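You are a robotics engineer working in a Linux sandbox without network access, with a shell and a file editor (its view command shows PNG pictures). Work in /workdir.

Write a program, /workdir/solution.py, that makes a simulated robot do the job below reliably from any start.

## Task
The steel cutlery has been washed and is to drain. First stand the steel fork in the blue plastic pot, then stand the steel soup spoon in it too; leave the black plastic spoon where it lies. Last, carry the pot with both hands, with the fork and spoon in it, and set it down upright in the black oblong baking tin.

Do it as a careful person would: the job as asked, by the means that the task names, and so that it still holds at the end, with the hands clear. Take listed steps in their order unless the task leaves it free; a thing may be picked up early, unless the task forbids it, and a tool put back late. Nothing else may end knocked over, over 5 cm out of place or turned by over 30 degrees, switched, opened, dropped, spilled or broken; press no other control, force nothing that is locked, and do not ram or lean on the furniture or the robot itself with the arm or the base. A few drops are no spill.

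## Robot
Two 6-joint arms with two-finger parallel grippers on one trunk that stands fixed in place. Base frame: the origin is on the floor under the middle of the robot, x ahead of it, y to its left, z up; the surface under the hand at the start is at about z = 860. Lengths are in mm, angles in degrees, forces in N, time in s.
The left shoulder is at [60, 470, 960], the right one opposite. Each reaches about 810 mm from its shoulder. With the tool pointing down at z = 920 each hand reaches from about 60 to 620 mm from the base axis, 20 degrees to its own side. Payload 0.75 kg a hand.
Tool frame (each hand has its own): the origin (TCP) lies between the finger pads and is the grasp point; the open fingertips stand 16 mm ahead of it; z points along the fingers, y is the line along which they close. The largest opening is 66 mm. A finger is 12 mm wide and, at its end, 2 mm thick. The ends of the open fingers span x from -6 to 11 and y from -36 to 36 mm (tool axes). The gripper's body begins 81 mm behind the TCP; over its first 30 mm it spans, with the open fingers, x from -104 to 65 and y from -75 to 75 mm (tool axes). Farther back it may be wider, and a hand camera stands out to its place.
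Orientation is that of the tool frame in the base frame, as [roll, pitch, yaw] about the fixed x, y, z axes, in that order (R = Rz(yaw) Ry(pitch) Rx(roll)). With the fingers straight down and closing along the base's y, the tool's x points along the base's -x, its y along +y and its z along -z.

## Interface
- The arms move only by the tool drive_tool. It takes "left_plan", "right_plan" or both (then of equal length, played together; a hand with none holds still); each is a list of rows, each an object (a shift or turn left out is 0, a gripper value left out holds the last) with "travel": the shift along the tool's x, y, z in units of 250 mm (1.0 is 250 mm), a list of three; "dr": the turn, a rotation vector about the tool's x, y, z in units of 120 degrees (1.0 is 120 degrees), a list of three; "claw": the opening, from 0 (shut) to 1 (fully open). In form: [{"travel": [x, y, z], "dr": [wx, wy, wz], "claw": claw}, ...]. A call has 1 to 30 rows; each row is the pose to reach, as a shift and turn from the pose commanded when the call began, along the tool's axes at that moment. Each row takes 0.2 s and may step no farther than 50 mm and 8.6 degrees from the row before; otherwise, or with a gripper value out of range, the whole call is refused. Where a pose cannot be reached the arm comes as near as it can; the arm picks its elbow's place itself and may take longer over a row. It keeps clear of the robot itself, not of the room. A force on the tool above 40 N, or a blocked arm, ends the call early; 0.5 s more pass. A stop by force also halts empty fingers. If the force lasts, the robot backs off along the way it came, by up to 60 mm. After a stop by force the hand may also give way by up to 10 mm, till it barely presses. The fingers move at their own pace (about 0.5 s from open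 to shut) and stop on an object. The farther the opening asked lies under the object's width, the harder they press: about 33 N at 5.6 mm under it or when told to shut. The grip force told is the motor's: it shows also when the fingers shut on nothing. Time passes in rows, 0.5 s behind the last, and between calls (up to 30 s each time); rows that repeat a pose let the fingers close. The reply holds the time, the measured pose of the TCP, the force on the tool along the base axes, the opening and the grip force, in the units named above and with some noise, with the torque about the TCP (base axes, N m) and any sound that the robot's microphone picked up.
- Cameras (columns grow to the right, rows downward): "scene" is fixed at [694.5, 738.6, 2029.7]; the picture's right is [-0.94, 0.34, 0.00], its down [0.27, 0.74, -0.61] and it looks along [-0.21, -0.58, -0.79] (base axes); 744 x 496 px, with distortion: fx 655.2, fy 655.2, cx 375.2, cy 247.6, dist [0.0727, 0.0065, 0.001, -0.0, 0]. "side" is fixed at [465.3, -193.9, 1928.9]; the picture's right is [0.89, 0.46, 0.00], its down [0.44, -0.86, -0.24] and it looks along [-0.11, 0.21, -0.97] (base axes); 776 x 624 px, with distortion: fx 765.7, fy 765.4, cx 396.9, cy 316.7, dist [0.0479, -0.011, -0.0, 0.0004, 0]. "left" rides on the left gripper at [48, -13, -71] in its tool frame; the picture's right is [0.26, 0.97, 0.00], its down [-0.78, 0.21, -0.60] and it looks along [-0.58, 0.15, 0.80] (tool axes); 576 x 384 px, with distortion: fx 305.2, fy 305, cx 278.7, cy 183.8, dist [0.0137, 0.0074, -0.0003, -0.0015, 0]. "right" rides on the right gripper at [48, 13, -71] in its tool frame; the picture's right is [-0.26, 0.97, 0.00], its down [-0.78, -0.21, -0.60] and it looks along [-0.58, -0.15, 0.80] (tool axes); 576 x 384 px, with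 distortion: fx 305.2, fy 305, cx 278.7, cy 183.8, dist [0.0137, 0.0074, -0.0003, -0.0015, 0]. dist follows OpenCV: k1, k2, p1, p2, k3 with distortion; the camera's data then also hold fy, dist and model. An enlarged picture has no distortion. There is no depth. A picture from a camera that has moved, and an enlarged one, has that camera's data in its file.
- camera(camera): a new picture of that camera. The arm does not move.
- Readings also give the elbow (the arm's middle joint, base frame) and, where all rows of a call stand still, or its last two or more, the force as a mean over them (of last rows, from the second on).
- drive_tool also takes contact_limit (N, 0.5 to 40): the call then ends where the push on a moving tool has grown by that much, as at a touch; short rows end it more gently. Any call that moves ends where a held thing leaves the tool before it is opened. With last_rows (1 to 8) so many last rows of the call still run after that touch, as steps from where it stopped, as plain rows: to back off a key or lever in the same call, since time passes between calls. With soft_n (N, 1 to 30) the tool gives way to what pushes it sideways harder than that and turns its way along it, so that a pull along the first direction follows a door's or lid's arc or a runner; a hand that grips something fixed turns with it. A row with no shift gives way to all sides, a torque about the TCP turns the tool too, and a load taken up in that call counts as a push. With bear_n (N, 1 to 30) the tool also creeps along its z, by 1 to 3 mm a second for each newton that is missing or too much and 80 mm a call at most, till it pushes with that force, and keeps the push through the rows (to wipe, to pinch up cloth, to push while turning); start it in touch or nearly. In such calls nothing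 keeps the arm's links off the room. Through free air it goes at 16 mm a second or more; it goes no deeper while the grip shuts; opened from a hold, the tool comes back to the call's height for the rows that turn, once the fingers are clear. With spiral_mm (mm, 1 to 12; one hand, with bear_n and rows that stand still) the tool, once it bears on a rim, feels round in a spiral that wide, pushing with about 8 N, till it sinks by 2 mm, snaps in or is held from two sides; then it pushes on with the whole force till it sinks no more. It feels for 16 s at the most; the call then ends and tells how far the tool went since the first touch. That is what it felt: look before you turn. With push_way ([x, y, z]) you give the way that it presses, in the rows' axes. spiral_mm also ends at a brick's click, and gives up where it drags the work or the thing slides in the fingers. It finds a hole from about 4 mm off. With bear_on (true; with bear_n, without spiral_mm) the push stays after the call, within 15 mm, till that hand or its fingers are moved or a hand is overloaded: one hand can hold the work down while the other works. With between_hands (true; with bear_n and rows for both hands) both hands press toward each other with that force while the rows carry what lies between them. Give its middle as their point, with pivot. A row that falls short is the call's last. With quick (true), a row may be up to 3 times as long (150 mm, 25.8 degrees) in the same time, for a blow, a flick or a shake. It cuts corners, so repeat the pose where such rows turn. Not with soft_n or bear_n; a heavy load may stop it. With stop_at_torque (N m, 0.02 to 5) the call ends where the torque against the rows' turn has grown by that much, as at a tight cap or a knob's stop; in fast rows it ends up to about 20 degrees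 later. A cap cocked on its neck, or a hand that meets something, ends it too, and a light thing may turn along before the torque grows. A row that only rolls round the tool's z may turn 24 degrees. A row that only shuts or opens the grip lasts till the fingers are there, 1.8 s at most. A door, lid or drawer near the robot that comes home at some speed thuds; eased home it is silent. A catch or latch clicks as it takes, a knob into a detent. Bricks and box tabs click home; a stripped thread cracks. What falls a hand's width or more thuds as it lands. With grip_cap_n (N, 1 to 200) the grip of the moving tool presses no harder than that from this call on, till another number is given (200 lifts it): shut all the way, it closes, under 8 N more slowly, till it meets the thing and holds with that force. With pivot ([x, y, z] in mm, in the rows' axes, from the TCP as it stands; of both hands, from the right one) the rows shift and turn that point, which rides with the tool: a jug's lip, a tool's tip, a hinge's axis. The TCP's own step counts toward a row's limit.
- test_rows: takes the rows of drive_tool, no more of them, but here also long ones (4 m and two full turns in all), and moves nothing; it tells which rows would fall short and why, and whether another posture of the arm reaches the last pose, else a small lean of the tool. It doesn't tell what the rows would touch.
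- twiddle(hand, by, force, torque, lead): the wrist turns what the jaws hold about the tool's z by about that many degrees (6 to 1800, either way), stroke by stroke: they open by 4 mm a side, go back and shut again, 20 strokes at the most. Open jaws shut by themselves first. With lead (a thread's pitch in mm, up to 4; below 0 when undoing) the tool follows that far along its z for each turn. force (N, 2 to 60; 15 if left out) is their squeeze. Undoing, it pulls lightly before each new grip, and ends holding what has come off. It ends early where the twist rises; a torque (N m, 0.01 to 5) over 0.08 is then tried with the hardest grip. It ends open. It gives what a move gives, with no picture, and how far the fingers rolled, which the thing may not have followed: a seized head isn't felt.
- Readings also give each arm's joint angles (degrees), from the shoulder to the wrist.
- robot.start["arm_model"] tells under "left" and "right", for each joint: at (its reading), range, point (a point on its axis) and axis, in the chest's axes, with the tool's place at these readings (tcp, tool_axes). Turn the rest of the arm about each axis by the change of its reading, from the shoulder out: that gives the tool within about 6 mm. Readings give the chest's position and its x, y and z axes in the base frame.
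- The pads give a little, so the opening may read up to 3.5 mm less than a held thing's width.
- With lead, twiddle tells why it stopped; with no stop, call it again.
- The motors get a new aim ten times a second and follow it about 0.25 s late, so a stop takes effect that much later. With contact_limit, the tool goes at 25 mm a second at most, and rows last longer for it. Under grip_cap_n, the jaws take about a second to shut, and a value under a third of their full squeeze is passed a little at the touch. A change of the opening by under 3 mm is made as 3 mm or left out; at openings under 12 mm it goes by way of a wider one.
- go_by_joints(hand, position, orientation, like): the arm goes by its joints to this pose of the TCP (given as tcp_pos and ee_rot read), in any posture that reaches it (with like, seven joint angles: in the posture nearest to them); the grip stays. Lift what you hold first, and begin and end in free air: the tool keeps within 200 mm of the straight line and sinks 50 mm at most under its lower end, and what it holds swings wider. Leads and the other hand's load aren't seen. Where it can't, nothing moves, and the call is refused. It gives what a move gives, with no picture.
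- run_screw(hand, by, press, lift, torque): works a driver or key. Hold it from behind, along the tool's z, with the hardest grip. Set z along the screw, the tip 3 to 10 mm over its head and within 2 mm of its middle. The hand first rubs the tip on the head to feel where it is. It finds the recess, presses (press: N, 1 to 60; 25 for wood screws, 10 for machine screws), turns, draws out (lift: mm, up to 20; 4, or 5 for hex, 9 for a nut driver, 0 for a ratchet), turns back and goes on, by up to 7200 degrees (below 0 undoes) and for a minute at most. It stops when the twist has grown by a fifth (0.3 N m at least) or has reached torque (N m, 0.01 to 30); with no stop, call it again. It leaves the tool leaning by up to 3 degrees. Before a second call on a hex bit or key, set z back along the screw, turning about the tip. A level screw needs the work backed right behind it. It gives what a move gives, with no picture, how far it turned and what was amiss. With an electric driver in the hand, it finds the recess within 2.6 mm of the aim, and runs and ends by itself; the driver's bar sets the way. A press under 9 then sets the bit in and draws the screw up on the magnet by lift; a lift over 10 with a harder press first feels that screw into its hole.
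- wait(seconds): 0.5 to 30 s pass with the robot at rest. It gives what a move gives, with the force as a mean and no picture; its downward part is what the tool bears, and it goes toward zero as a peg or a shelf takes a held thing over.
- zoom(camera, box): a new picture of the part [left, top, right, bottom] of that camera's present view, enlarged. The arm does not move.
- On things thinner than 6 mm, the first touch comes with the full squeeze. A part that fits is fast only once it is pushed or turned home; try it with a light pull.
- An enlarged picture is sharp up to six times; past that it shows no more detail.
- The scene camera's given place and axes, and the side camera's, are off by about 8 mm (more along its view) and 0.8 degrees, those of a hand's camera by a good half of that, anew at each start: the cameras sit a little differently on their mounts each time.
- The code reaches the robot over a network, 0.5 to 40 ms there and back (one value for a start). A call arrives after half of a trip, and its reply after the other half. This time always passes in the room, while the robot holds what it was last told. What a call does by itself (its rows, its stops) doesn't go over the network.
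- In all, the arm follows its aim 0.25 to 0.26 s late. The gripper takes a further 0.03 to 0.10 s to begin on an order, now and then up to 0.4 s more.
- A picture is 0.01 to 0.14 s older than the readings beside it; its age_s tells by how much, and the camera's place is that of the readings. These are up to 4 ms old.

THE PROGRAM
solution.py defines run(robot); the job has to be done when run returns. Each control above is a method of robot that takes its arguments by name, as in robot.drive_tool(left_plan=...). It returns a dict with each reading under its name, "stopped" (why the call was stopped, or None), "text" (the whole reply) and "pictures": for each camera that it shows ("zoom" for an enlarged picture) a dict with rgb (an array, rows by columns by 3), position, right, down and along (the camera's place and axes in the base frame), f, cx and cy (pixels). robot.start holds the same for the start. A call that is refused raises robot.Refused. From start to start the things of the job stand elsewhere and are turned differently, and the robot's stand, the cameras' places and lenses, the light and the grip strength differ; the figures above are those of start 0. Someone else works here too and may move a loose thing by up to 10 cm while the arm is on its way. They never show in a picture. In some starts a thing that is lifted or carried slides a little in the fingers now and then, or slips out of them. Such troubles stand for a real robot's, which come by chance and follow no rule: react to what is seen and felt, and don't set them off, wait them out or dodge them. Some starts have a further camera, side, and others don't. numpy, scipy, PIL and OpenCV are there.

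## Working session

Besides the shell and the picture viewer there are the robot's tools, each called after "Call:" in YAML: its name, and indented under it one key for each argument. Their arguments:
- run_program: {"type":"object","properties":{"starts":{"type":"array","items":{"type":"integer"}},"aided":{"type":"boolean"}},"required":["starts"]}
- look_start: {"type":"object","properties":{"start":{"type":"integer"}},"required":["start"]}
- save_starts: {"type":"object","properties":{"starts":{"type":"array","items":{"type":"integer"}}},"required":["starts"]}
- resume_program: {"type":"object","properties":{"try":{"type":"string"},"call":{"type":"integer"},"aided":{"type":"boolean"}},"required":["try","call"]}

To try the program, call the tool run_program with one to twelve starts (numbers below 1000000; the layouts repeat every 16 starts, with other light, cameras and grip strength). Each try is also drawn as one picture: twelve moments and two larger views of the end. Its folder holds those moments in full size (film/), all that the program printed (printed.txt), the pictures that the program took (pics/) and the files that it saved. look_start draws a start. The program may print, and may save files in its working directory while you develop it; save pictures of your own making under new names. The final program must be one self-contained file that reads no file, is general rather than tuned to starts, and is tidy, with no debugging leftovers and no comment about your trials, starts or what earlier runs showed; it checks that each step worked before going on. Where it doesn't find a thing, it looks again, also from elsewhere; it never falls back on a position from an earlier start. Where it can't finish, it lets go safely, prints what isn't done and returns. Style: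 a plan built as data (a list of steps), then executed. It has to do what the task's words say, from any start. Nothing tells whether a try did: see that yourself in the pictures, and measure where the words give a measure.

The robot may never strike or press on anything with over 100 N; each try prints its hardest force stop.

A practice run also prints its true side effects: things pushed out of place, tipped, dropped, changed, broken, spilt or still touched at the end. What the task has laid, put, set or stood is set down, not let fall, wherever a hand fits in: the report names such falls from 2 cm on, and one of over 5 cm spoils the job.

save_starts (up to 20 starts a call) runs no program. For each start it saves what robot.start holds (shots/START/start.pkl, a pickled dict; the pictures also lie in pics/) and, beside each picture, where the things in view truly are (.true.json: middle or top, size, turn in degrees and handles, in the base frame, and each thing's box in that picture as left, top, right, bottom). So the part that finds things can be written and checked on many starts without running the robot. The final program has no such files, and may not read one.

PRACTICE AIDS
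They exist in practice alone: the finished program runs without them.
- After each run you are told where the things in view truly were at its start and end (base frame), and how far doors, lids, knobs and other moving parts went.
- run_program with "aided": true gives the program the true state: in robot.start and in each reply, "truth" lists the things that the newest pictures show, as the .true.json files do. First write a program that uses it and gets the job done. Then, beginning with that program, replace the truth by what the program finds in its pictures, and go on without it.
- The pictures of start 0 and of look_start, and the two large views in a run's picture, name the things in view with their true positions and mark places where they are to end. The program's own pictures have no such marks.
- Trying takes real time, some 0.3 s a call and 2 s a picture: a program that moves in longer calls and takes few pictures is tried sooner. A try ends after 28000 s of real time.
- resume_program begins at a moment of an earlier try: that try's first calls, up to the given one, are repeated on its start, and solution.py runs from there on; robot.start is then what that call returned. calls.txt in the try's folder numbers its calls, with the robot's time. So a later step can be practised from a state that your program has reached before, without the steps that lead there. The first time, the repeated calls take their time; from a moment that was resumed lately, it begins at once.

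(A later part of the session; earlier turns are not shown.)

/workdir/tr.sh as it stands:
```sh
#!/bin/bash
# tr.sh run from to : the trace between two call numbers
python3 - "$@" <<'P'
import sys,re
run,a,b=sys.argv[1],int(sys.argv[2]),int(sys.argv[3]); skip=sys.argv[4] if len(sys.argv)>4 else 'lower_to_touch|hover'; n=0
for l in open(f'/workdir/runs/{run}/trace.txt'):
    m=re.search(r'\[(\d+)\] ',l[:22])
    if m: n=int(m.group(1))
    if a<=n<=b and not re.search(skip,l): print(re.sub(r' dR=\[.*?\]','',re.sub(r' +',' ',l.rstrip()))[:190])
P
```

```bash
cd /workdir && sed -n 1,380p src/d_job.py
```

```text
# ---------------------------------------------------------------- looking round

PARK = (120.0, 330.0, 1075.0)                  # the left hand's place; the right one's mirrors it
WAIT = (300.0, 380.0, 1075.0)
LOOKOUTS = ((190.0, 200.0, 0.0), (190.0, 30.0, 0.0), (340.0, 120.0, 0.0), (200.0, 300.0, 35.0))   # x, y, heading
LOOKOUT_Z = 1150.0
CLEAR_Z = 1060.0


class Job:
    """What the robot knows of the state of its work."""

    def __init__(self, robot):
        self.rig = Rig(robot)
        self.room = Room()
        self.held = None           # the piece of cutlery in a hand
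        self.carry = None          # the pot between both hands
        self.pot_let_go = False
        self.pot_in_tin = False
        self.vain_grasps = []      # those tried since a piece was last picked up

    def free_arms(self):
        return [arm for arm in self.rig.arms.values() if not self.carry and not self.load_of(arm)]

    def load_of(self, arm):
        return [self.held.points()] if self.held and self.held.arm is arm else []

    def rivals_of(self, kind):
        """The other pieces that may still lie on the counter."""
        return [other for other in OUTLINES if other != kind and other not in self.room.standing]


def mirrored_pose(arm, x, y, z, heading, pitch=0.0):
    return Pose(np.array([x, -arm.side * y, z]), pointing(-arm.side * heading, pitch))


def park(job, arm):
    """Take a hand out of the fixed cameras' way; with a load, it stays over the counter."""
    goal = mirrored_pose(arm, *(WAIT if job.load_of(arm) else PARK), -67.0)
    if norm(arm.forward(arm.aim).at - goal.at) > 15.0:
        job.rig.rise(arm, CLEAR_Z)
        job.rig.travel(arm, goal, job.room, job.load_of(arm))
        job.rig.anchor(arm)


def viewpoints(job):
    """Views of the counter, one after another: the fixed cameras', then the free hands' from high up."""
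    rig = job.rig
    rig.wide = {camera: rig.look(camera) for camera in rig.fixed_cameras}
    yield from rig.wide.items()
    for arm in job.free_arms():
        for x, y, heading in LOOKOUTS:
            rig.travel(arm, mirrored_pose(arm, x, y, LOOKOUT_Z, heading, 10.0), job.room, claw=1.0)
            yield arm.hand, rig.look(arm.hand)
        park(job, arm)


def sight(job, camera, view, kinds):
    """Where one view shows the pot, the tin and these pieces of cutlery."""
    pot = find_pot(view)
    hidden = [pot.place(POT_BODY)] if pot else []
    seen = {"pot": pot, "tin": find_tin(view.without(hidden, 2))}
    for kind in kinds:
        for guess in piece_places(view.without(hidden, 2), kind, WORK_AREA):
            surround = guess.place(box_points((-35, 225), (-40, 40), (0, 0), pitch=300))
            close = (camera in job.rig.wide and job.rig.look_closely(camera, surround)) or view
            seen[kind] = recognise(close.without(hidden, 4), kind, guess, job.rivals_of(kind))
            if seen[kind]:
                break
    return {name: pose for name, pose in seen.items() if pose}


def survey(job, needed, sought=(), glanced=()):
    """Look from one viewpoint after another till the things needed and sought are found; those glanced for
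    are only looked for meanwhile.  What is seen of the pot and the tin goes into job.room."""
    for arm in job.rig.arms.values():
        park(job, arm)
    found = {}
    for camera, view in viewpoints(job):
        kinds = [kind for kind in (*needed, *sought, *glanced) if kind in OUTLINES and kind not in found]
        seen = sight(job, camera, view, kinds)
        shift = found["pot"].at - seen["pot"].at if "pot" in found and "pot" in seen else np.zeros(3)
        found = {name: pose.shifted(shift) for name, pose in seen.items()} | found
        job.room.pot, job.room.tin = found.get("pot", job.room.pot), found.get("tin", job.room.tin)
        if all(name in found for name in (*needed, *sought)):
            break
    for arm in job.rig.arms.values():
        park(job, arm)
    missing = [name for name in needed if name not in found]
    if missing:
        raise Setback("cannot find the " + " or the ".join(missing))
    return found


def check_pot_has_stayed(job):
    """Raise a Setback if a fixed camera shows blue near the pot where the survey had none."""
    for camera, before in job.rig.wide.items():
        near = before.silhouette(job.room.pot.place(POT_BODY * [3.6, 3.6, 1.0])) > 0
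        known = cv2.dilate(is_blue(before.rgb).astype(np.uint8), np.ones((9, 9), np.uint8)) > 0
        fresh = is_blue(job.rig.look(camera).rgb) & near & ~known
        if fresh.sum() > 0.08 * before.silhouette(job.room.pot.place(POT_BODY)).sum():
            raise Setback("the pot has been moved")


def penalty(value, wanted, scale):
    """A cost that grows quickly as a value falls short of what is wanted."""
    return (np.maximum(wanted - value, 0.0) / scale) ** 2


def cramp(arm, poses):
    """A cost for coming near the joints' limits; infinite beyond them."""
    leeway = arm.leeway(poses)
    return penalty(leeway, 12.0, 7.0) if leeway > 3.0 else np.inf


def overreach(stretch):
    """A cost for a long reach, where the joints' friction reads as a large force."""
    return np.where(stretch < 590.0, penalty(520.0, stretch, 26.0), np.inf)


def strain(arm, poses):
    return cramp(arm, poses) + overreach(max(arm.stretch(pose) for pose in poses))


def cheapest(options):
    """Of pairs of a cost and a choice, the one that costs least; the choice is None if none can be done."""
    cost, choice = min(options, key=lambda option: option[0], default=(np.inf, None))
    return cost, choice if np.isfinite(cost) else None


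def swept(poses, points):
    """Where points on the tool pass on the straight ways from pose to pose."""
    return np.vstack([begin.toward(end, share).place(points) for begin, end in zip(poses, poses[1:])
                      for share in (0.25, 0.5, 0.75, 1.0)])


# ---------------------------------------------------------------- picking up the cutlery

PICK_GAP = 36.0
TOUCH_GAP = 27.0
HANDLE_GAPS = (2.0, 19.0)                      # what the opening reads with a handle between the fingers
FINGER_END = np.array([3.1, 0.0, FINGERTIP])


@dataclass
class Grasp:
    """A pinch across a lying handle, with the piece's head in the hand camera's view."""
    arm: Arm
    along: float         # from the end of the handle
    pitch: float
    skew: float = 0.0    # for where the wrist cannot turn all the way; the pads then turn the piece
    slant: float = 1.0   # 1 to come from behind the handle, which shows its end better; 0 to come straight down

    def in_hand(self, piece):
        return replace(self, skew=0.0).tool(piece).inverse().then(piece)

    def tool(self, piece, height=0.0, back=0.0):
        axes = pointing(piece.heading + self.skew, self.pitch)
        corner = 5.3 * abs(np.sin(np.radians(self.pitch)))
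        end = piece.place([self.along, 0, 0]) - level(piece.heading) * back + UP * (height + corner - PIECE_TOP)
        return Pose(end - axes @ FINGER_END, axes)

    def lookout(self, piece, height, pitch, slant):
        """A pose from which the whole piece is seen, swung toward the shoulder where the arm is too short."""
        back = slant * (30.0 + height * (0.3 + np.tan(np.radians(pitch))))
        tool = replace(self, pitch=pitch).tool(piece, height, back)
        point = piece.place([self.along, 0, 0])
        hinge = level(heading_of(self.arm.shoulder - point) + 90.0)
        poses = [Pose(point, turn(*hinge * angle)).then(tool.shifted(-point)) for angle in range(0, 31, 5)]
        return next((pose for pose in poses if self.arm.stretch(pose) < 530.0), poses[-1])

    def approach(self, piece):
        """The poses of the three looks on the way down, and that of the pinch."""
        return [self.lookout(piece, 150.0, 0.0, 1.0), self.lookout(piece, 45.0, min(self.pitch, 10.0), self.slant),
                self.tool(piece, 18.0), self.tool(piece)]


@dataclass
class Held:
    kind: str
    arm: Arm
    came_from: Pose
    in_hand: Pose

    def points(self):
        return self.in_hand.place(box_points((0, PIECE_LENGTH), (-15, 15), (0, 0), pitch=20))


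def choose_grasp(arms, piece, room, vain, clutter=np.zeros((0, 2))):
    """The grasp that keeps best clear of other things, lets the hand go on into the pot and is unlike vain ones."""
    options, hand = [], hand_points(PICK_GAP)
    for arm, along, pitch, skew, slant in product(arms, range(28, 57, 7), range(-20, 41, 10), (0, -11, 11), (1, 0)):
        grasp = Grasp(arm, along, pitch, skew, slant)
        beside = outside(np.abs(clutter[:, 0] - along) - 7.0, np.abs(clutter[:, 1]) - PICK_GAP / 2 - 5.0)
        cost = abs(along - 42) / 20 + abs(pitch - 10) / 15 + penalty(pitch, 0, 15) + abs(skew) / 4 + (1 - slant) / 2
        cost += sum((other.arm is arm) * 15 / (15 + abs(other.pitch - pitch)) for other in vain)
        options.append((cost + penalty(beside.min(initial=99.0), 7.0, 7.0), grasp))
    least, best = np.inf, None
    for cost, grasp in sorted(options, key=lambda option: option[0]):
        if cost >= least:
            break
        poses = grasp.approach(piece)
        cost += strain(grasp.arm, poses)
        if cost < least:
            clearance = room.clearance(swept(poses, hand)).min()
            cost += penalty(clearance, 24.0, 7.5) if clearance > 3.0 else np.inf
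        if cost < least:
            cost += choose_heading(grasp.arm, grasp.in_hand(piece), room)[0]
        least, best = cheapest([(least, best), (cost, grasp)])
    if not best:
        raise Setback("no hand can get at the handle")
    return best


def lying(piece, along):
    """A fitted piece laid level about the place where it is to be gripped."""
    return Pose(piece.place([along, 0, 0]), turn(0, 0, piece.heading)).then(Pose(np.array([-along, 0.0, 0.0])))


def is_about_at(piece, expected):
    return norm(middle_of(piece) - middle_of(expected)) < 60.0 and abs(wrapped(piece.heading - expected.heading)) < 15.0


def home_in(job, kind):
    """Bring a hand just over a piece's handle, looking again at each height."""
    rig, vain = job.rig, list(job.vain_grasps)
    expected = survey(job, ("pot", kind))[kind]
    grasp = choose_grasp(rig.arms.values(), expected, job.room, vain)
    job.vain_grasps.append(grasp)
    arm = grasp.arm
    rig.travel(arm, grasp.approach(expected)[0], job.room, claw=1.0)
    view = rig.look(arm.hand)
    places = piece_places(view, kind, area_round(middle_of(expected), 170.0))
    pieces = (recognise(view, kind, guess, job.rivals_of(kind)) for guess in places)
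    piece = next((piece for piece in pieces if piece and is_about_at(piece, expected)), None)
    if not piece:
        raise Setback(f"the {kind} is not where it was seen")
    piece = lying(piece, grasp.along)
    grasp = choose_grasp([arm], piece, job.room.shifted(piece.at - expected.at), vain, clutter_beside(view, piece))
    for stage, spread in ((1, (15, 15, 8, 2, 3, 5)), (2, (2, 8, 2, 2, 3, 3))):
        check_pot_has_stayed(job)
        rig.settle({arm: grasp.approach(piece)[stage]}, claw=PICK_GAP / FULL_GAP)
        view = rig.look(arm.hand)
        fits = [fit_piece(view, kind, piece.then(Pose(np.array([x, y, 0.0]))), spread)
                for x, y in product((0.0, -spread[0], spread[0]), (0.0, -10.0, 10.0))]
        piece = best_of(fits, seen=0.4, support=0.68)
        if not piece:
            raise Setback(f"the {kind} is no longer under the hand")
        piece = lying(piece, grasp.along)
    return grasp, piece


def pick_up(job, kind):
    rig = job.rig
    grasp, piece = home_in(job, kind)
    arm = grasp.arm
    missing = arm.forward(arm.aim).at - arm.pose.at
    rig.move({arm: grasp.tool(piece, 8.0).shifted(missing)}, step=5.0, claw=TOUCH_GAP / FULL_GAP)
    if not rig.lower_to_touch([arm], 30.0):
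        raise Setback("the fingers did not find the counter")
    rig.hover(arm, 0.6)
    job.held = Held(kind, arm, arm.pose.then(grasp.in_hand(piece)), grasp.in_hand(piece))
    rig.grip([arm], 0.0)
    check_grip(job)
    job.vain_grasps.clear()
    rig.move({arm: arm.forward(arm.aim).shifted(70.0 * UP)}, step=12.0)
    check_grip(job)


def check_grip(job):
    """Raise a Setback if the fingers have shut on nothing.  A piece lost over the pot may stand in it."""
    held, arm = job.held, job.held.arm
    if arm.gap > HANDLE_GAPS[1]:
        job.rig.grip([arm], 0.0)
    if arm.gap < HANDLE_GAPS[0]:
        job.held = None
        head = arm.pose.then(held.in_hand).place([PIECE_LENGTH, 0, 0])
        if norm((head - job.room.pot.at)[:2]) < 2.0 * POT_RADIUS and arm.pose.at[2] > COUNTER_Z + POT_HEIGHT:
            job.rig.rise(arm, LOOKOUT_Z, step=12.0)
            note_standing(job, held.kind, heading_of(arm.pose.axes[:, 2]), sought=[held.kind])
        raise Setback(f"the {held.kind} is not in the hand")


def lay_down(job):
    """Put the piece that is held back where it came from."""
    rig, held, arm = job.rig, job.held, job.held.arm
    tool = held.came_from.then(held.in_hand.inverse())
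    rig.rise(arm, CLEAR_Z)
    rig.travel(arm, tool.shifted(150.0 * UP), job.room, [held.points()])
    rig.settle({arm: tool.shifted(25.0 * UP)})
    rig.lower_to_touch([arm], 45.0)
    rig.grip([arm], PICK_GAP / FULL_GAP)
    job.held = None


# ---------------------------------------------------------------- standing the cutlery in the pot

SEATS = ((16.0, 0.0), (20.0, -24.0))           # for the first and second piece: its lean, and its tip's place


def insertion(in_hand, pot, heading, count):
    """Tool poses that put a piece head first into the pot, leaning toward the heading, away from the hand:
    with its tip over the pot's mouth, within it, and on its floor."""
    lean, seat = SEATS[count]
    axes = turn(0, 0, heading + 180.0) @ turn(0, 90.0 - lean, 0)
    places = ((-2.0, POT_HEIGHT + 22.0), (0.25 * seat - 2.0, POT_HEIGHT - 25.0), (seat, POT_FLOOR))
    tips = [pot.at + level(heading) * ahead + UP * height for ahead, height in places]
    return [Pose(tip - axes[:, 0] * PIECE_LENGTH, axes).then(in_hand.inverse()) for tip in tips]


def choose_heading(arm, in_hand, room):
    """The cost and heading of the best insertion.  The handles are to lean one way, clear of the hands."""
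    wished = next(iter(room.standing.values()), 0.0)
    options, points = [], hand_points(PICK_GAP)
    for heading in range(-90, 91, 15):
        poses = insertion(in_hand, room.pot, heading, len(room.standing))
        cost = abs(wrapped(heading - wished)) / 25 + strain(arm, poses)
        if np.isfinite(cost):
            hand = poses[-1].place(points)
            clearance = min(replace(room, standing={}).clearance(hand).min(), hand[:, 2].min() - COUNTER_Z)
            options.append((cost + penalty(clearance, 16.0, 5.0), heading))
    return cheapest(options)


def look_at_load(job):
    """A view from the hand that holds a piece, from which the piece's place in the fingers is renewed."""
    held, arm = job.held, job.held.arm
    check_grip(job)
    view = job.rig.look(arm.hand)
    pinch = held.in_hand.inverse().place(FINGER_END) * [1, 0, 0]
    fits = [fit_piece(view, held.kind, arm.pose.then(held.in_hand).then(Pose(np.array([slide, 0.0, 0.0]))),
                      (8, 1, 1, 3, 5, 2), (5, 3, 2, 1.5), pinch) for slide in (0.0, -12.0, 12.0)]
    piece = best_of(fits, seen=0.25, support=0.55)
    if piece:
        held.in_hand = arm.pose.inverse().then(piece)
    return view.without([arm.pose.then(held.in_hand).place(part) for part in PIECE_PARTS[held.kind]], 4)


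def upright_about(pot, height):
    """A fitted pot stood upright about the point of its axis at this height."""
    return Pose(pot.place([0, 0, height]) - UP * height)


def pot_lookout(job, view, mouth, heading):
    """A pose near the one over the pot's mouth from which the camera sees the pot past the fingers."""
    arm = job.held.arm
    body = np.vstack([job.held.points(), hand_points(arm.gap)])
    marks = job.room.pot.place(np.vstack([ring(POT_RADIUS + 28.0, POT_HEIGHT, 48), POT_BODY[::4]]))
    options = []
    for dip, back, aside, up in product(range(0, 76, 15), range(0, 151, 50), range(-120, 121, 30), (25, 60)):
        shift = level(heading + 90.0) * aside - level(heading) * back + UP * up
        pose = Pose(mouth.at + shift, mouth.axes @ turn(0, -dip, 0))
        seen = sample(view.clear, view.project(arm.pose.then(pose.inverse()).place(marks))[None]).mean()
        if seen > 0.25:
            cost = norm(shift) / 800 + dip / 400 + strain(arm, [pose, pose.toward(mouth, 0.5), mouth]) / 20
            options.append((cost - min(seen, 0.7), pose))
    for cost, pose in sorted(options, key=lambda option: option[0]):
        clearances = (job.room.clearance(points).min() for points in
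                      (pose.place(body), swept([pose, pose.toward(mouth, 0.7)], body)))
        if np.isfinite(cost) and all(gap > least for gap, least in zip(clearances, (25.0, 12.0))):
            return pose
    return mouth.shifted(40.0 * UP - 30.0 * level(heading))


def check_pot_is_at(job, view, pot):
    """Raise a Setback, with the hand drawn up and the pot found anew, unless the view shows the pot there."""
    if pot is None or pot_mismatch(view, pot) > 0.3:
        job.rig.rise(job.held.arm, LOOKOUT_Z + 20.0, step=12.0)
        survey(job, ("pot",))
        raise Setback("the pot is not under the hand")


def note_standing(job, kind, heading, **looks):
    """Count a piece that has left the hand at the pot as standing in it, unless it is seen lying."""
    job.room.standing[kind] = heading
    if kind in survey(job, ("pot",), **looks):
        del job.room.standing[kind]
        raise Setback(f"the {kind} lies beside the pot")
```

```bash
cd /workdir && sed -n 380,730p src/d_job.py; cat tmp/lib.py pic.py tmp/resume_tail.py
```

```text
        raise Setback(f"the {kind} lies beside the pot")


def stand_in_pot(job, kind):
    rig, held, arm, count = job.rig, job.held, job.held.arm, len(job.room.standing)
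    rig.grip([arm], 0.0)
    check_grip(job)
    head_z = arm.pose.then(held.in_hand).place([PIECE_LENGTH, 0, 0])[2]
    rig.rise(arm, max(CLEAR_Z, arm.pose.at[2] + COUNTER_Z + POT_HEIGHT + 30.0 - head_z))
    view = look_at_load(job)
    heading = choose_heading(arm, held.in_hand, job.room)[1]
    if heading is None:
        lay_down(job)
        raise Setback(f"the pot is out of reach with this grip on the {kind}")
    mouth = insertion(held.in_hand, job.room.pot, heading, count)[0]
    rig.travel(arm, pot_lookout(job, view, mouth, heading), job.room, [held.points()])
    view = look_at_load(job)
    pot = pot_near(view, job.room.pot)
    check_pot_is_at(job, view, pot)
    pot = upright_about(pot, POT_HEIGHT)
    for stage, step in ((0, 20.0), (1, 10.0)):
        rig.settle({arm: insertion(held.in_hand, pot, heading, count)[stage]}, step=step, within=4.0)
        view = look_at_load(job)
        pot = upright_about(pot_by_rim(view, pot) or pot, POT_HEIGHT)
        check_pot_is_at(job, view, pot)
    missing = arm.forward(arm.aim).at - arm.pose.at
    rig.move({arm: insertion(held.in_hand, pot, heading, count)[2].shifted(missing + 12.0 * UP)}, step=10.0)
    check_grip(job)
    rig.lower_to_touch([arm], 42.0)
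    check_pot_is_at(job, look_at_load(job), pot)
    rig.grip([arm], PICK_GAP / FULL_GAP)
    job.held, job.room.standing[kind] = None, heading
    rig.move({arm: arm.forward(arm.aim).shifted(45.0 * UP - 40.0 * level(heading))}, step=12.0, claw=1.0)
    rig.move({arm: arm.forward(arm.aim).shifted(70.0 * UP)})
    note_standing(job, kind, heading, glanced=[kind])


# ---------------------------------------------------------------- carrying the pot

GRIP_HEIGHT = 84.0
GRIP_PITCH = 65.0
GRIP_REACH = 33.5          # how far from the pot's axis a hand's open fingertips meet its wall
GRIP_GAP = 62.0
SQUEEZE = (8.0, 12.0)       # the least and the usual force between the hands
FORCE_ROOM = 34.0          # a reading that keeps well short of the robot's stop
LIFT = TIN_HEIGHT + 20.0
STAND_OFF = 70.0
SPOT_RANGE = np.array([82.0, 54.0])            # how far from the tin's middle the pot may be set down


def cradle(pot, heading, back=0.0):
    """The tool pose in which both open fingertips touch the pot's wall, or stand so far back from it."""
    axes = pointing(heading, GRIP_PITCH)
    return pot.then(Pose(UP * GRIP_HEIGHT - level(heading) * (GRIP_REACH + back) - axes @ FINGER_END, axes))


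@dataclass
class Carry:
    """The pot pressed between the fingertips of the two hands."""
    headings: dict       # from where each hand presses, in the pot's axes
    aims: dict           # the tool poses aimed at, in the pot's axes
    stood: dict          # the standing pot as each hand's camera showed it
    tins: dict           # the tin as each fixed camera showed it
    origin: Pose         # where the pot was taken, by the fixed cameras
    pot: Pose            # where it is meant to be, by the fixed cameras
    offset: np.ndarray   # from a place by the fixed cameras to the same place by the arms' readings
    force: float = SQUEEZE[1]
    slid: float = 0.0    # how far the pot has slid down between the fingers

    @property
    def across(self):
        """The way from the left hand to the right one."""
        left, right = self.headings.values()
        return self.pot.axes @ level(heading_of(level(left) - level(right)))

    @property
    def height(self):
        return self.pot.at[2] - COUNTER_Z

    def goals(self):
        return {arm: self.pot.shifted(self.offset).then(aim) for arm, aim in self.aims.items()}

    def trim(self, arm, shift):
        self.aims[arm] = self.aims[arm].shifted(np.clip(shift, -7.0, 7.0) @ self.pot.axes)

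    def squeeze(self):
        """Press the hands together, less hard where the joints' friction leaves no room in the force readings."""
        excess = max(norm(arm.force) for arm in self.headings) - FORCE_ROOM
        self.force = float(np.clip(self.force - max(excess, -2.0), *SQUEEZE))
        for arm in self.headings:
            arm.push = -arm.side * self.force * self.across

    def relax(self, share):
        """Let the aims follow the hands where the pot holds them apart, so that only the squeeze bears on it."""
        left, right = (arm.pose.at - goal.at for arm, goal in self.goals().items())
        for arm in self.headings:
            self.trim(arm, share / 2 * arm.side * (right - left) * [1, 1, 0])


def choose_spot(headings, pot, tin):
    """The cost and pose of the best spot in the tin: as near its middle as both arms reach with ease.
    The pot may be turned on the way, which lets the farther arm reach straighter."""
    grid = np.array(list(product(np.linspace(-1, 1, 9), np.linspace(-1, 1, 7))))
    places = tin.place(np.pad(grid * SPOT_RANGE, ((0, 0), (0, 1)))) * [1, 1, 0] + UP * COUNTER_Z
    begin, options = on_counter(*pot.at[:2], pot.heading), []
    for twist in (-30.0, -15.0, 0.0, 15.0, 30.0):
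        costs = norm(grid) ** 2 + abs(twist) / 40
        for arm, heading in headings.items():
            tool = cradle(Pose(LIFT * UP), heading + twist)
            costs += overreach(arm.stretch(Pose(tool.at + places, tool.axes)))
        spot = Pose(places[costs.argmin()], turn(0, 0, twist))
        way = [begin.toward(spot, share).shifted(LIFT * UP) for share in np.linspace(0, 1, 6)] + [spot]
        cramps = (cramp(arm, [cradle(pose, heading) for pose in way] + [cradle(spot, heading, 40.0)])
                  for arm, heading in headings.items())
        options.append((costs.min() + sum(cramps), spot))
    return cheapest(options)


def choose_headings(rig, room):
    """From where each hand is to come at the pot: as nearly opposite as the arms' reach allows."""
    options = []
    for left, right in product(range(-110, -39, 10), range(40, 111, 10)):
        headings = dict(zip(rig.arms.values(), (left, right)))
        cost = ((180 - right + left) / 36) ** 2 if 130 <= right - left <= 180 else np.inf
        for arm, heading in headings.items():
            back = cradle(room.pot, heading, STAND_OFF)
            cost += strain(arm, [back.shifted(110.0 * UP), back.shifted(55.0 * UP), back, cradle(room.pot, heading)])
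        if np.isfinite(cost):
            options.append((cost + choose_spot(headings, room.pot, room.tin)[0], headings))
    headings = cheapest(options)[1]
    if not headings:
        raise Setback("the two hands cannot reach both the pot and the tin")
    return headings


def pot_in_cradle(rig, arm, back=0.0, slid=0.0):
    """The pot as a hand's camera shows it at the fingertips, or so far before them; or None."""
    view, expected = rig.look(arm.hand), arm.pose.then(cradle(Pose(np.zeros(3)), 0.0, back).inverse())
    fits = [fit_outline(view, expected.shifted(UP * z), body_border(POT_BODY), pot_edge, (5, 5, 8, 8, 8, 0.01),
                        (12, 8, 5, 3, 2, 1.5), (0, 0, GRIP_HEIGHT)) for z in (-slid, -slid - 12.0)]
    return best_of(fits, seen=0.25, support=0.55)


def take_pot(job, _):
    rig = job.rig
    survey(job, ("pot", "tin"))
    headings = choose_headings(rig, job.room)
    pots = dict.fromkeys(headings, job.room.pot)
    for arm, heading in headings.items():
        rig.travel(arm, cradle(pots[arm], heading, STAND_OFF).shifted(110.0 * UP), job.room, claw=1.0)
    for back in (STAND_OFF, 30.0):
        check_pot_has_stayed(job)
        rig.settle({arm: cradle(pots[arm], heading, back) for arm, heading in headings.items()})
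        for arm in headings:
            pot = pot_near(rig.look(arm.hand), pots[arm])
            if not pot:
                raise Setback(f"the pot is not before the {arm.hand} hand")
            pots[arm] = upright_about(pot, GRIP_HEIGHT)
    rig.settle({arm: cradle(pots[arm], heading, 10.0) for arm, heading in headings.items()}, step=8.0,
               claw=GRIP_GAP / FULL_GAP)
    stood = {arm: pot_in_cradle(rig, arm, 10.0) for arm in headings}
    if not all(stood.values()):
        back_away(rig, headings)
        raise Setback("the pot is not between the hands")
    tins = {camera: find_tin(view.without([job.room.pot.place(POT_BODY)], 4)) for camera, view in rig.wide.items()}
    origin, middle = on_counter(*job.room.pot.at[:2]), np.mean([pot.at for pot in pots.values()], 0)
    aims = {arm: arm.forward(arm.aim).shifted(level(heading) * 8.0 - middle) for arm, heading in headings.items()}
    job.carry = carry = Carry(headings, aims, stood, tins, origin, origin, middle - origin.at)
    rig.move(carry.goals(), step=3.0)
    for _ in range(3):
        carry.relax(0.8)
        carry.squeeze()
        for arm, goal in carry.goals().items():
            arm.aim = arm.line(goal, 10.0)[-1]         # not as a move, so that the friction stays taken up inward
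        rig.move(carry.goals(), hold=2)


def back_away(rig, headings):
    for arm in headings:
        arm.push = np.zeros(3)
    rig.grip(headings, 1.0)
    rig.move({arm: arm.forward(arm.aim).shifted(8.0 * UP - 45.0 * level(heading_of(arm.pose.axes[:, 2])))
              for arm in headings}, step=8.0)


def let_go_of_pot(job):
    carry, job.carry, job.pot_let_go = job.carry, None, True
    job.room.pot = on_counter(*carry.pot.at[:2])
    back_away(job.rig, carry.headings)


def steady_pot(job):
    """Look at the pot from both hands, and trim their aims so that it hangs upright where it is meant to."""
    carry = job.carry
    pots = {arm: pot for arm in carry.headings if (pot := pot_in_cradle(job.rig, arm, slid=carry.slid))}
    carry.relax(0.6)
    if not pots:
        if min(arm.grip_force for arm in carry.headings) > 1.0:
            return
        let_go_of_pot(job)
        raise Setback("the pot is no longer between the hands")
    tips = [pot.inverse().then(arm.pose).place(FINGER_END) for arm, pot in pots.items()]
    carry.slid = np.mean(tips, 0)[2] - GRIP_HEIGHT
    leans = [pot.axes[:, 2] - carry.pot.axes @ carry.stood[arm].axes[:, 2] for arm, pot in pots.items()]
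    moves = [pot.place(UP * GRIP_HEIGHT) - carry.stood[arm].place(UP * GRIP_HEIGHT) for arm, pot in pots.items()]
    miss = carry.pot.at - carry.origin.at - np.mean(moves, 0)
    lean = np.mean(leans, 0) @ carry.across
    for arm in carry.headings:
        carry.trim(arm, 0.5 * miss + 0.6 * arm.side * GRIP_REACH * lean * UP)


def shift_pot(job, goal, stride):
    """Carry the pot to a pose in short moves."""
    carry, begin = job.carry, job.carry.pot
    count = int(max(norm(goal.at - begin.at) / stride, abs(goal.heading - begin.heading) / 6.0)) + 1
    for share in np.linspace(0, 1, count + 1)[1:]:
        carry.pot = begin.toward(goal, share)
        carry.squeeze()
        job.rig.move(carry.goals(), step=stride / 3, hold=0)
        steady_pot(job)


def raised(pot, height):
    return on_counter(*pot.at[:2], pot.heading, height)


def check_tin_has_stayed(job):
    """Raise a Setback, with its new place noted, if a fixed camera shows the tin elsewhere past the arms."""
    carry = job.carry
    for camera, before in carry.tins.items():
        view = job.rig.look(camera).without([carry.pot.place(POT_BODY)], 6)
        tin = before and (best_of([fit_tin(view, before, (8, 4, 3))], seen=0.25, support=0.82) or find_tin(view))
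        if tin:
            twist = wrapped(2 * (tin.heading - before.heading)) / 2
            if norm(tin.at - before.at) < 12.0 and abs(twist) < 6.0:
                return
            job.room.tin = Pose(job.room.tin.at + tin.at - before.at, turn(0, 0, job.room.tin.heading + twist))
            carry.tins = {camera: tin}
            raise Setback("the tin has been moved")


def set_pot_down(job):
    """Lower the pot till it stands, which shows in the fingers' sliding down its wall, and let go."""
    carry = job.carry
    if carry.height > 20.0:
        shift_pot(job, raised(carry.pot, 20.0), 12.0)
    hung = carry.slid
    while carry.slid > hung - 3.5 and carry.height > -12.0:
        shift_pot(job, raised(carry.pot, carry.height - 4.0), 5.0)
    let_go_of_pot(job)


def put_pot_back(job):
    shift_pot(job, raised(job.carry.pot, LIFT), 12.0)
    shift_pot(job, raised(job.carry.origin, LIFT), 28.0)
    set_pot_down(job)


def carry_pot(job, _):
    carry = job.carry
    spot = choose_spot(carry.headings, carry.pot, job.room.tin)[1]
    if not spot:
        put_pot_back(job)
        raise Setback("the tin is out of reach with this hold on the pot")
    if norm((spot.at - carry.pot.at)[:2]) > 1.0:
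        shift_pot(job, raised(carry.pot, max(carry.height, 15.0)), 8.0)
        if carry.slid > 11.0 and carry.height < 20.0:
            set_pot_down(job)
            raise Setback("the pot slides between the fingers")
        shift_pot(job, raised(carry.pot, LIFT), 14.0)
        shift_pot(job, raised(spot, LIFT), 28.0)
    for height in (TIN_HEIGHT + 5.0, 20.0):
        check_tin_has_stayed(job)
        shift_pot(job, raised(spot, height), 12.0)
    check_tin_has_stayed(job)
    set_pot_down(job)


def look_over(job, _):
    found = survey(job, ("pot", "tin"))
    place = found["tin"].inverse().place(found["pot"].at)
    job.pot_in_tin = job.pot_let_go = bool(np.all(np.abs(place[:2]) < TIN_HALF - 30.0))
    if not job.pot_in_tin:
        raise Setback("it stands elsewhere")


# ---------------------------------------------------------------- the plan

def is_taken_up(job, kind):
    return kind in job.room.standing or bool(job.held and job.held.kind == kind)


@dataclass(frozen=True)
class Step:
    says: str
    act: Callable
    thing: str
    done: Callable
    tries: int = 8


PLAN = [
    Step("pick up the fork", pick_up, "fork", is_taken_up),
    Step("stand the fork in the pot", stand_in_pot, "fork", lambda job, kind: kind in job.room.standing),
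    Step("pick up the spoon", pick_up, "spoon", is_taken_up),
    Step("stand the spoon in the pot", stand_in_pot, "spoon", lambda job, kind: kind in job.room.standing),
    Step("take the pot in both hands", take_pot, "pot", lambda job, _: job.pot_let_go or job.carry is not None),
    Step("set the pot down in the tin", carry_pot, "pot", lambda job, _: job.pot_let_go),
    Step("see the pot stand in the tin", look_over, "pot", lambda job, _: job.pot_in_tin),
]


def steps_left(job):
    return [step for step in PLAN if not step.done(job, step.thing)]


def attempt(job, says, act, *arguments):
    try:
        act(job, *arguments)
    except (Setback, job.rig.robot.Refused) as setback:
        print(f"Could not {says}: {setback}.")
        job.rig.fixed_cameras.reverse()


def run(robot):
    """Always go on with the first step whose result does not hold, so that what was lost is done again."""
    job, tries = Job(robot), Counter()
    while steps_left(job):
        step = steps_left(job)[0]
        tries[step] += 1
        if tries[step] > step.tries:
            break
        attempt(job, step.says, step.act, step.thing)
    undone = "; ".join(step.says for step in steps_left(job))
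    if job.held:
        attempt(job, f"lay the {job.held.kind} down", lay_down)
    for says, act in (("put the pot back", put_pot_back), ("set the pot down", set_pot_down)):
        if job.carry:
            attempt(job, says, act)
    for arm in job.free_arms():
        attempt(job, f"take the {arm.hand} hand away", park, arm)
    print(f"Not done: {undone}." if undone else "The pot stands in the tin with the fork and the spoon in it.")
import sys,pickle,json,time,glob,os
os.chdir('/workdir')
exec(''.join(open(f'src/{n}.py').read() for n in ('a_head','b_vision','c_arm','d_job')))
np.set_printoptions(precision=1,suppress=True,linewidth=190)
def load(run):
    d=f'runs/{run}'; start,log=pickle.load(open(d+'/log.pkl','rb'))
    files=sorted(glob.glob(d+'/pics/*.png'),key=lambda f:int(os.path.basename(f).split('_')[0]))
    rd=lambda f: cv2.imread(f)[...,::-1].copy()
    for c,p in start['pictures'].items(): p['rgb']=rd(f'{d}/pics/000_{c}.png')
    files=[f for f in files if not os.path.basename(f).startswith('000_')]
    i=0
    for n,k,r in log:
        if isinstance(r,dict) and r.get('pictures'):
            for c,p in r['pictures'].items():
                assert files[i].endswith(c+'.png'),(files[i],c); p['rgb']=rd(files[i]); p['file']=files[i]; i+=1
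    return start,[None]+log
class FR:
    class Refused(Exception): pass
    def __init__(s,start): s.start=start
def view_at(start,log,n,rig=None):
    """the view of call n as the program had it"""
    rig=rig or Rig(FR(start)); v=None
    for name,k,r in log[1:n+1]:
        if not isinstance(r,dict): continue
        if 'left_tcp_pos' in r:
            for a in rig.arms.values(): a.read(r)
        if name=='camera' and k['camera'] in HANDS and (len(rig.mount_errors[k['camera']])<5 or r is log[n][2]): v=rig.hand_view(rig.arms[k['camera']],r['pictures'][k['camera']])
    name,k,r=log[n]
    if not(name=='camera' and k['camera'] in HANDS): v=View(list(r['pictures'].values())[0])
    return v,rig
def truth_at(start,log,n):
    t={}
    for r in [start]+[x[2] for x in log[1:n+1]]:
        if isinstance(r,dict):
            for th in r.get('truth') or []: t[th['name']]=th
    return t
def draw(v,items=(),mask=True,scale=1):
    im=v.rgb[...,::-1].astype(np.uint8).copy()
    if mask:
        cs,_=cv2.findContours((v.clear<.5).astype(np.uint8),cv2.RETR_LIST,cv2.CHAIN_APPROX_NONE); cv2.drawContours(im,cs,-1,(255,0,255),1)
    im=cv2.resize(im,None,fx=scale,fy=scale)
    for pts,col in items:
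        for p in v.project(pts): cv2.circle(im,(int((p[0]+.5)*scale),int((p[1]+.5)*scale)),1,col,-1)
    return im
def sheet(ims,cols,out,w=576):
    ims=[cv2.resize(i,(w,int(i.shape[0]*w/i.shape[1]))) for i in ims]; h=max(i.shape[0] for i in ims)
    ims=[np.pad(i,((0,h-i.shape[0]),(0,0),(0,0))) for i in ims]
    while len(ims)%cols: ims.append(np.zeros_like(ims[0]))
    cv2.imwrite(out,np.vstack([np.hstack(ims[i:i+cols]) for i in range(0,len(ims),cols)]))
"""pic.py cols width run:call[,call..] ... -> tmp/a.png ; call ranges a-b give all hand pictures, a+b all pictures"""
import sys; sys.path.insert(0,'/workdir/tmp')
from lib import *
ims=[]
for a in sys.argv[3:]:
    run,calls=a.split(':'); start,log=load(run)
    ns=[]
    for c in calls.split(','):
        if '-' in c: lo,hi=map(int,c.split('-')); ns+=[n for n in range(lo,min(hi+1,len(log))) if log[n][0]=='camera' and log[n][1]['camera'] in HANDS]
        elif '+' in c: lo,hi=map(int,c.split('+')); ns+=[n for n in range(lo,min(hi+1,len(log))) if log[n][0] in('camera','zoom')]
        else: ns.append(int(c))
    for n in ns:
        im=list(log[n][2]['pictures'].values())[0]['rgb'][...,::-1].copy(); cv2.putText(im,f'{run}:{n}',(5,22),0,.7,(0,255,0),2); ims.append(im)
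sheet(ims,int(sys.argv[1]),'tmp/a.png',int(sys.argv[2]))

# ---- resume harness (dev only)
import glob as _glob
_full_run = run
def run(robot):
    class Shim:
        def __init__(s):
            s.start = dict(robot.start); s.start['arm_model'] = _MODEL
            s.start['pictures'] = {}
            for c in _CAMS:
                s.start['pictures'].update(robot.camera(camera=c)['pictures'])
            s.start.update({k: v for k, v in robot.wait(seconds=0.5).items() if k != 'pictures'})
        def __getattr__(s, n): return getattr(robot, n)
    init = Job.__init__
    def init2(job, r):
        init(job, r); job.room.standing = dict(_STANDING)
        for arm in job.rig.arms.values():
            arm.command_for(arm.aim); job.rig.anchor(arm)
    Job.__init__ = init2
    _full_run(Shim())
```

```bash
cd /workdir && ./tr.sh 015_start3 1 75 && python3 pic.py 3 576 015_start3:34-66
```

```text
[1] t=7.3 travel<park<survey l n=30 p=[ 131.2 307.4 1101.4] d=[ 11.2 -22.6 26.4] F=[4.4, -7.4, 8.8] gap=66.0 g=0.0
[2] t=9.4 travel<park<survey l n=8 p=[ 119.6 330.5 1077.4] d=[-0.4 0.5 2.4] F=[1.5, -8.2, 7.9] gap=66.0 g=0.1
[4] t=16.4 travel<park<survey r n=28 p=[ 119.3 -329.7 1077.8] d=[-0.7 0.3 2.8] F=[3.8, 7.1, 9.0] gap=66.0 g=0.1
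 TRUTH [6] fork ([309.0, 127.0, 863.0], 104.0, 1) [857.0, 868.0]
 TRUTH [6] cutlery pot ([302.0, -37.0, 918.0], -100.0, 0) [860.0, 975.0]
 TRUTH [6] soup spoon ([366.0, -187.0, 863.0], -35.0, 1) [857.0, 868.0]
 TRUTH [6] pie tin ([646.0, -33.0, 877.0], 78.0, 0) [860.0, 895.0]
 TRUTH [6] salad spoon ([380.0, 300.0, 863.0], -90.0, 1) [857.0, 868.0]
 [7] best_of find_pot 1.00/0.96 [] -> <[302.2 -19.9 859.9] h0 t0.0>
 [7] find_pot [] -> <[302.2 -19.9 859.9] h0 t0.0>
 [7] best_of find_tin 0.67/0.89 0.70/0.78 0.67/0.81 0.64/0.37 0.67/0.89 0.69/0.57 0.73/0.24 0.69/0.57 0.70/0.00 0.69/0.57 0.82/0.41 0.93/0.18 0.82/0.40 0.79/0.38 0.79/0.38 [] -> <[646.8 -15.
 [8] recognise ['fork'] -> <[321.6 44.7 844.4] h102 t3.1>
 [8] survey [] -> {pot: <[302.2 -19.9 859.9] h0 t0.0>, tin: <[646.8 -15.9 860.6] h77 t0.6>, fork: <[321.6 44.7 844.4] h102 t3.1>}
 [8] choose_grasp [] -> Grasp(left s42 a-10)
[9] t=26.2 travel<home_in<pick_up l n=30 p=[ 290.4 66.3 1039.3] d=[-21.4 26.7 22.5] F=[-9.2, 14.6, -4.8] gap=66.0 g=0.1
[10] t=28.3 travel<home_in<pick_up l n=8 p=[ 312.4 38.9 1017.7] d=[ 0.6 -0.7 0.9] F=[-9.7, 15.5, -6.0] gap=66.0 g=0.0
 [11] recognise ['fork'] -> <[341.9 40.6 868.9] h100 t1.7>
 [11] choose_grasp [] -> Grasp(left s42 a-10)
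[14] t=32.3 move<settle<home_in l n=10 p=[334.3 87. 927.7] d=[ 0.3 -0.7 1.7] F=[0.3, -2.2, 6.1] gap=36.0 g=0.0
 [15] best_of home_in 1.00/0.96 1.00/0.45 1.00/0.96 1.00/0.95 0.85/0.37 1.00/0.95 1.00/0.86 1.00/0.33 1.00/0.96 [] -> <[331.9 37. 859.3] h98 t3.2>
[18] t=34.9 move<settle<home_in l n=5 p=[325.5 83.6 891.6] d=[ 0.2 -0.7 0.8] F=[2.0, -3.2, 5.5] gap=36.0 g=0.0
 [19] best_of home_in 0.97/0.97 0.93/0.30 0.97/0.97 0.97/0.97 0.92/0.38 0.97/0.97 0.98/0.97 0.95/0.32 1.00/0.95 [] -> <[328.8 33.4 861.1] h98 t3.1>
[20] t=37.1 move<pick_up l n=5 p=[322.8 81.1 882.9] d=[ 0.5 -0.4 1.8] F=[3.0, -1.2, 5.9] gap=26.9 g=0.0
[34] t=51.8 grip<pick_up l n=7 p=[323.5 80.3 873.1] d=[ 1.2 -1.2 0.9] F=[1.7, -2.3, 8.9] gap=11.4 g=33.1
[35] t=54.0 move<pick_up l n=8 p=[322.2 82. 940.4] d=[-0.1 0.5 -1.8] F=[1.4, -0.1, -9.0] gap=11.4 g=33.2
== stand the fork in the pot
[36] t=55.9 grip<stand_in_pot l n=7 p=[322.3 81.5 941.4] d=[ 0. 0. -0.8] F=[1.2, -2.2, -8.1] gap=11.4 g=33.3
[37] t=57.9 move<rise<stand_in_pot l n=7 p=[ 322.6 80.8 1059.3] d=[ 0.3 -0.7 -0.7] F=[-9.8, 14.1, -8.3] gap=11.6 g=33.0
 TRUTH [38] fork ([309.0, 127.0, 1049.0], 102.0, 1) [1043.0, 1054.0]
 [38] best_of look_at_load 0.45/1.00 0.43/0.99 0.45/0.91 [] -> <[ 330. 32.3 1046.1] h98 t2.9>
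 [38] pot_lookout [] -> <[ 178.5 100. 1159.8] h-1 t138.5>
[39] t=64.7 travel<stand_in_pot l n=30 p=[ 248.4 85.8 1092.7] d=[ 69.9 -14.2 -67.1] F=[6.7, -18.3, 7.6] gap=12.2 g=32.4
[40] t=71.2 travel<stand_in_pot l n=30 p=[ 178.4 99.2 1158.4] d=[-0.1 -0.8 -1.4] F=[1.4, -17.7, 7.2] gap=12.2 g=33.2
[41] t=72.2 travel<stand_in_pot l n=2 p=[ 178.3 99.5 1158.4] d=[-0.2 -0.5 -1.4] F=[0.9, -16.5, 5.2] gap=12.2 g=33.1
 TRUTH [42] fork ([226.0, 106.0, 1086.0], 0.0, 119) [1001.0, 1172.0]
 [42] best_of look_at_load 0.46/0.00 0.43/0.00 0.40/0.00 [] -> None
 [42] best_of pot_near 1.00/1.00 1.00/1.00 1.00/1.00 [] -> <[319.6 -43.6 875.2] h-0 t4.0>
 [42] pot_mismatch [] -> 0.00
[43] t=75.5 move<settle<stand_in_pot l n=13 p=[ 337.5 -47.1 1147.9] d=[-1.3 0.4 -1.9] F=[-4.7, 22.6, -5.1] gap=12.2 g=33.7
 TRUTH [44] fork ([429.0, -34.0, 1120.0], 0.0, 160) [1084.0, 1156.0]
 [44] best_of look_at_load 0.45/0.26 0.44/0.14 0.42/0.24 [] -> None
 [44] pot_by_rim [] -> None
 [44] pot_mismatch [] -> 0.08
[45] t=77.7 move<settle<stand_in_pot l n=7 p=[ 338.8 -46.7 1102.3] d=[-0. 0.8 -0.5] F=[-1.2, -2.0, 4.7] gap=12.2 g=32.6
 TRUTH [46] fork ([431.0, -30.0, 1075.0], 1.0, 161) [1040.0, 1110.0]
 [46] best_of look_at_load 0.52/0.19 0.43/0.15 0.48/0.15 [] -> None
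 [46] pot_by_rim [] -> <[297. -40.5 874. ] h0 t0.1>
 [46] pot_mismatch [] -> 0.00
[47] t=80.5 move<stand_in_pot l n=10 p=[ 325.9 -40.8 1030.7] d=[ 0.5 0.2 -0.7] F=[1.6, -1.2, 4.2] gap=12.2 g=33.1
 TRUTH [64] fork ([417.0, -18.0, 984.0], 2.0, 161) [949.0, 1018.0]
 [64] best_of look_at_load 0.46/0.18 0.41/0.16 0.41/0.21 [] -> None
 [64] pot_mismatch [] -> 0.00
[65] t=97.9 grip<stand_in_pot l n=7 p=[ 324.8 -41.4 1009.4] d=[-0.6 -0.4 3.6] F=[0.1, 1.0, 7.0] gap=36.2 g=0.0
[66] t=100.1 move<stand_in_pot l n=8 p=[ 285.9 -40.9 1048.2] d=[ 0.5 0.1 -2.6] F=[0.7, -1.4, -7.1] gap=66.0 g=0.1
[67] t=101.7 move<stand_in_pot l n=5 p=[ 285.8 -40.6 1118.3] d=[ 0.4 0.4 -2.5] F=[2.3, -2.7, -7.5] gap=66.0 g=0.2
[68] t=108.2 travel<park<survey l n=30 p=[ 128.3 325.7 1076.7] d=[ 8.3 -4.3 1.7] F=[2.3, -9.0, 6.3] gap=66.0 g=0.3
[69] t=109.6 travel<park<survey l n=4 p=[ 120.7 330.1 1075.6] d=[0.7 0.1 0.6] F=[4.4, -8.8, 4.9] gap=66.0 g=0.1
 TRUTH [71] fork ([417.0, -8.0, 864.0], -11.0, 180) [860.0, 867.0]
 TRUTH [71] cutlery pot ([300.0, -32.0, 918.0], -103.0, 0) [860.0, 975.0]
 [72] best_of find_pot 1.00/0.89 [] -> <[300.2 -15. 859.9] h0 t0.0>
 [72] find_pot [] -> <[300.2 -15. 859.9] h0 t0.0>
 [72] best_of find_tin 0.67/0.89 0.70/0.77 0.70/0.52 0.65/0.37 0.67/0.89 0.69/0.57 0.73/0.24 0.75/0.29 0.70/0.00 0.69/0.57 0.82/0.41 0.93/0.18 0.82/0.40 0.75/0.28 0.79/0.38 [] -> <[646.4 -16
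 [73] recognise ['fork'] -> None
 [74] recognise ['fork'] -> <[321. 25.9 855.3] h-11 t3.7>
 [74] survey [] -> {pot: <[300.2 -15. 859.9] h0 t0.0>, tin: <[646.4 -16.2 860.5] h77 t0.6>, fork: <[321. 25.9 855.3] h-11 t3.7>}
Could not stand the fork in the pot: the fork lies beside the pot.
== pick up the fork
```

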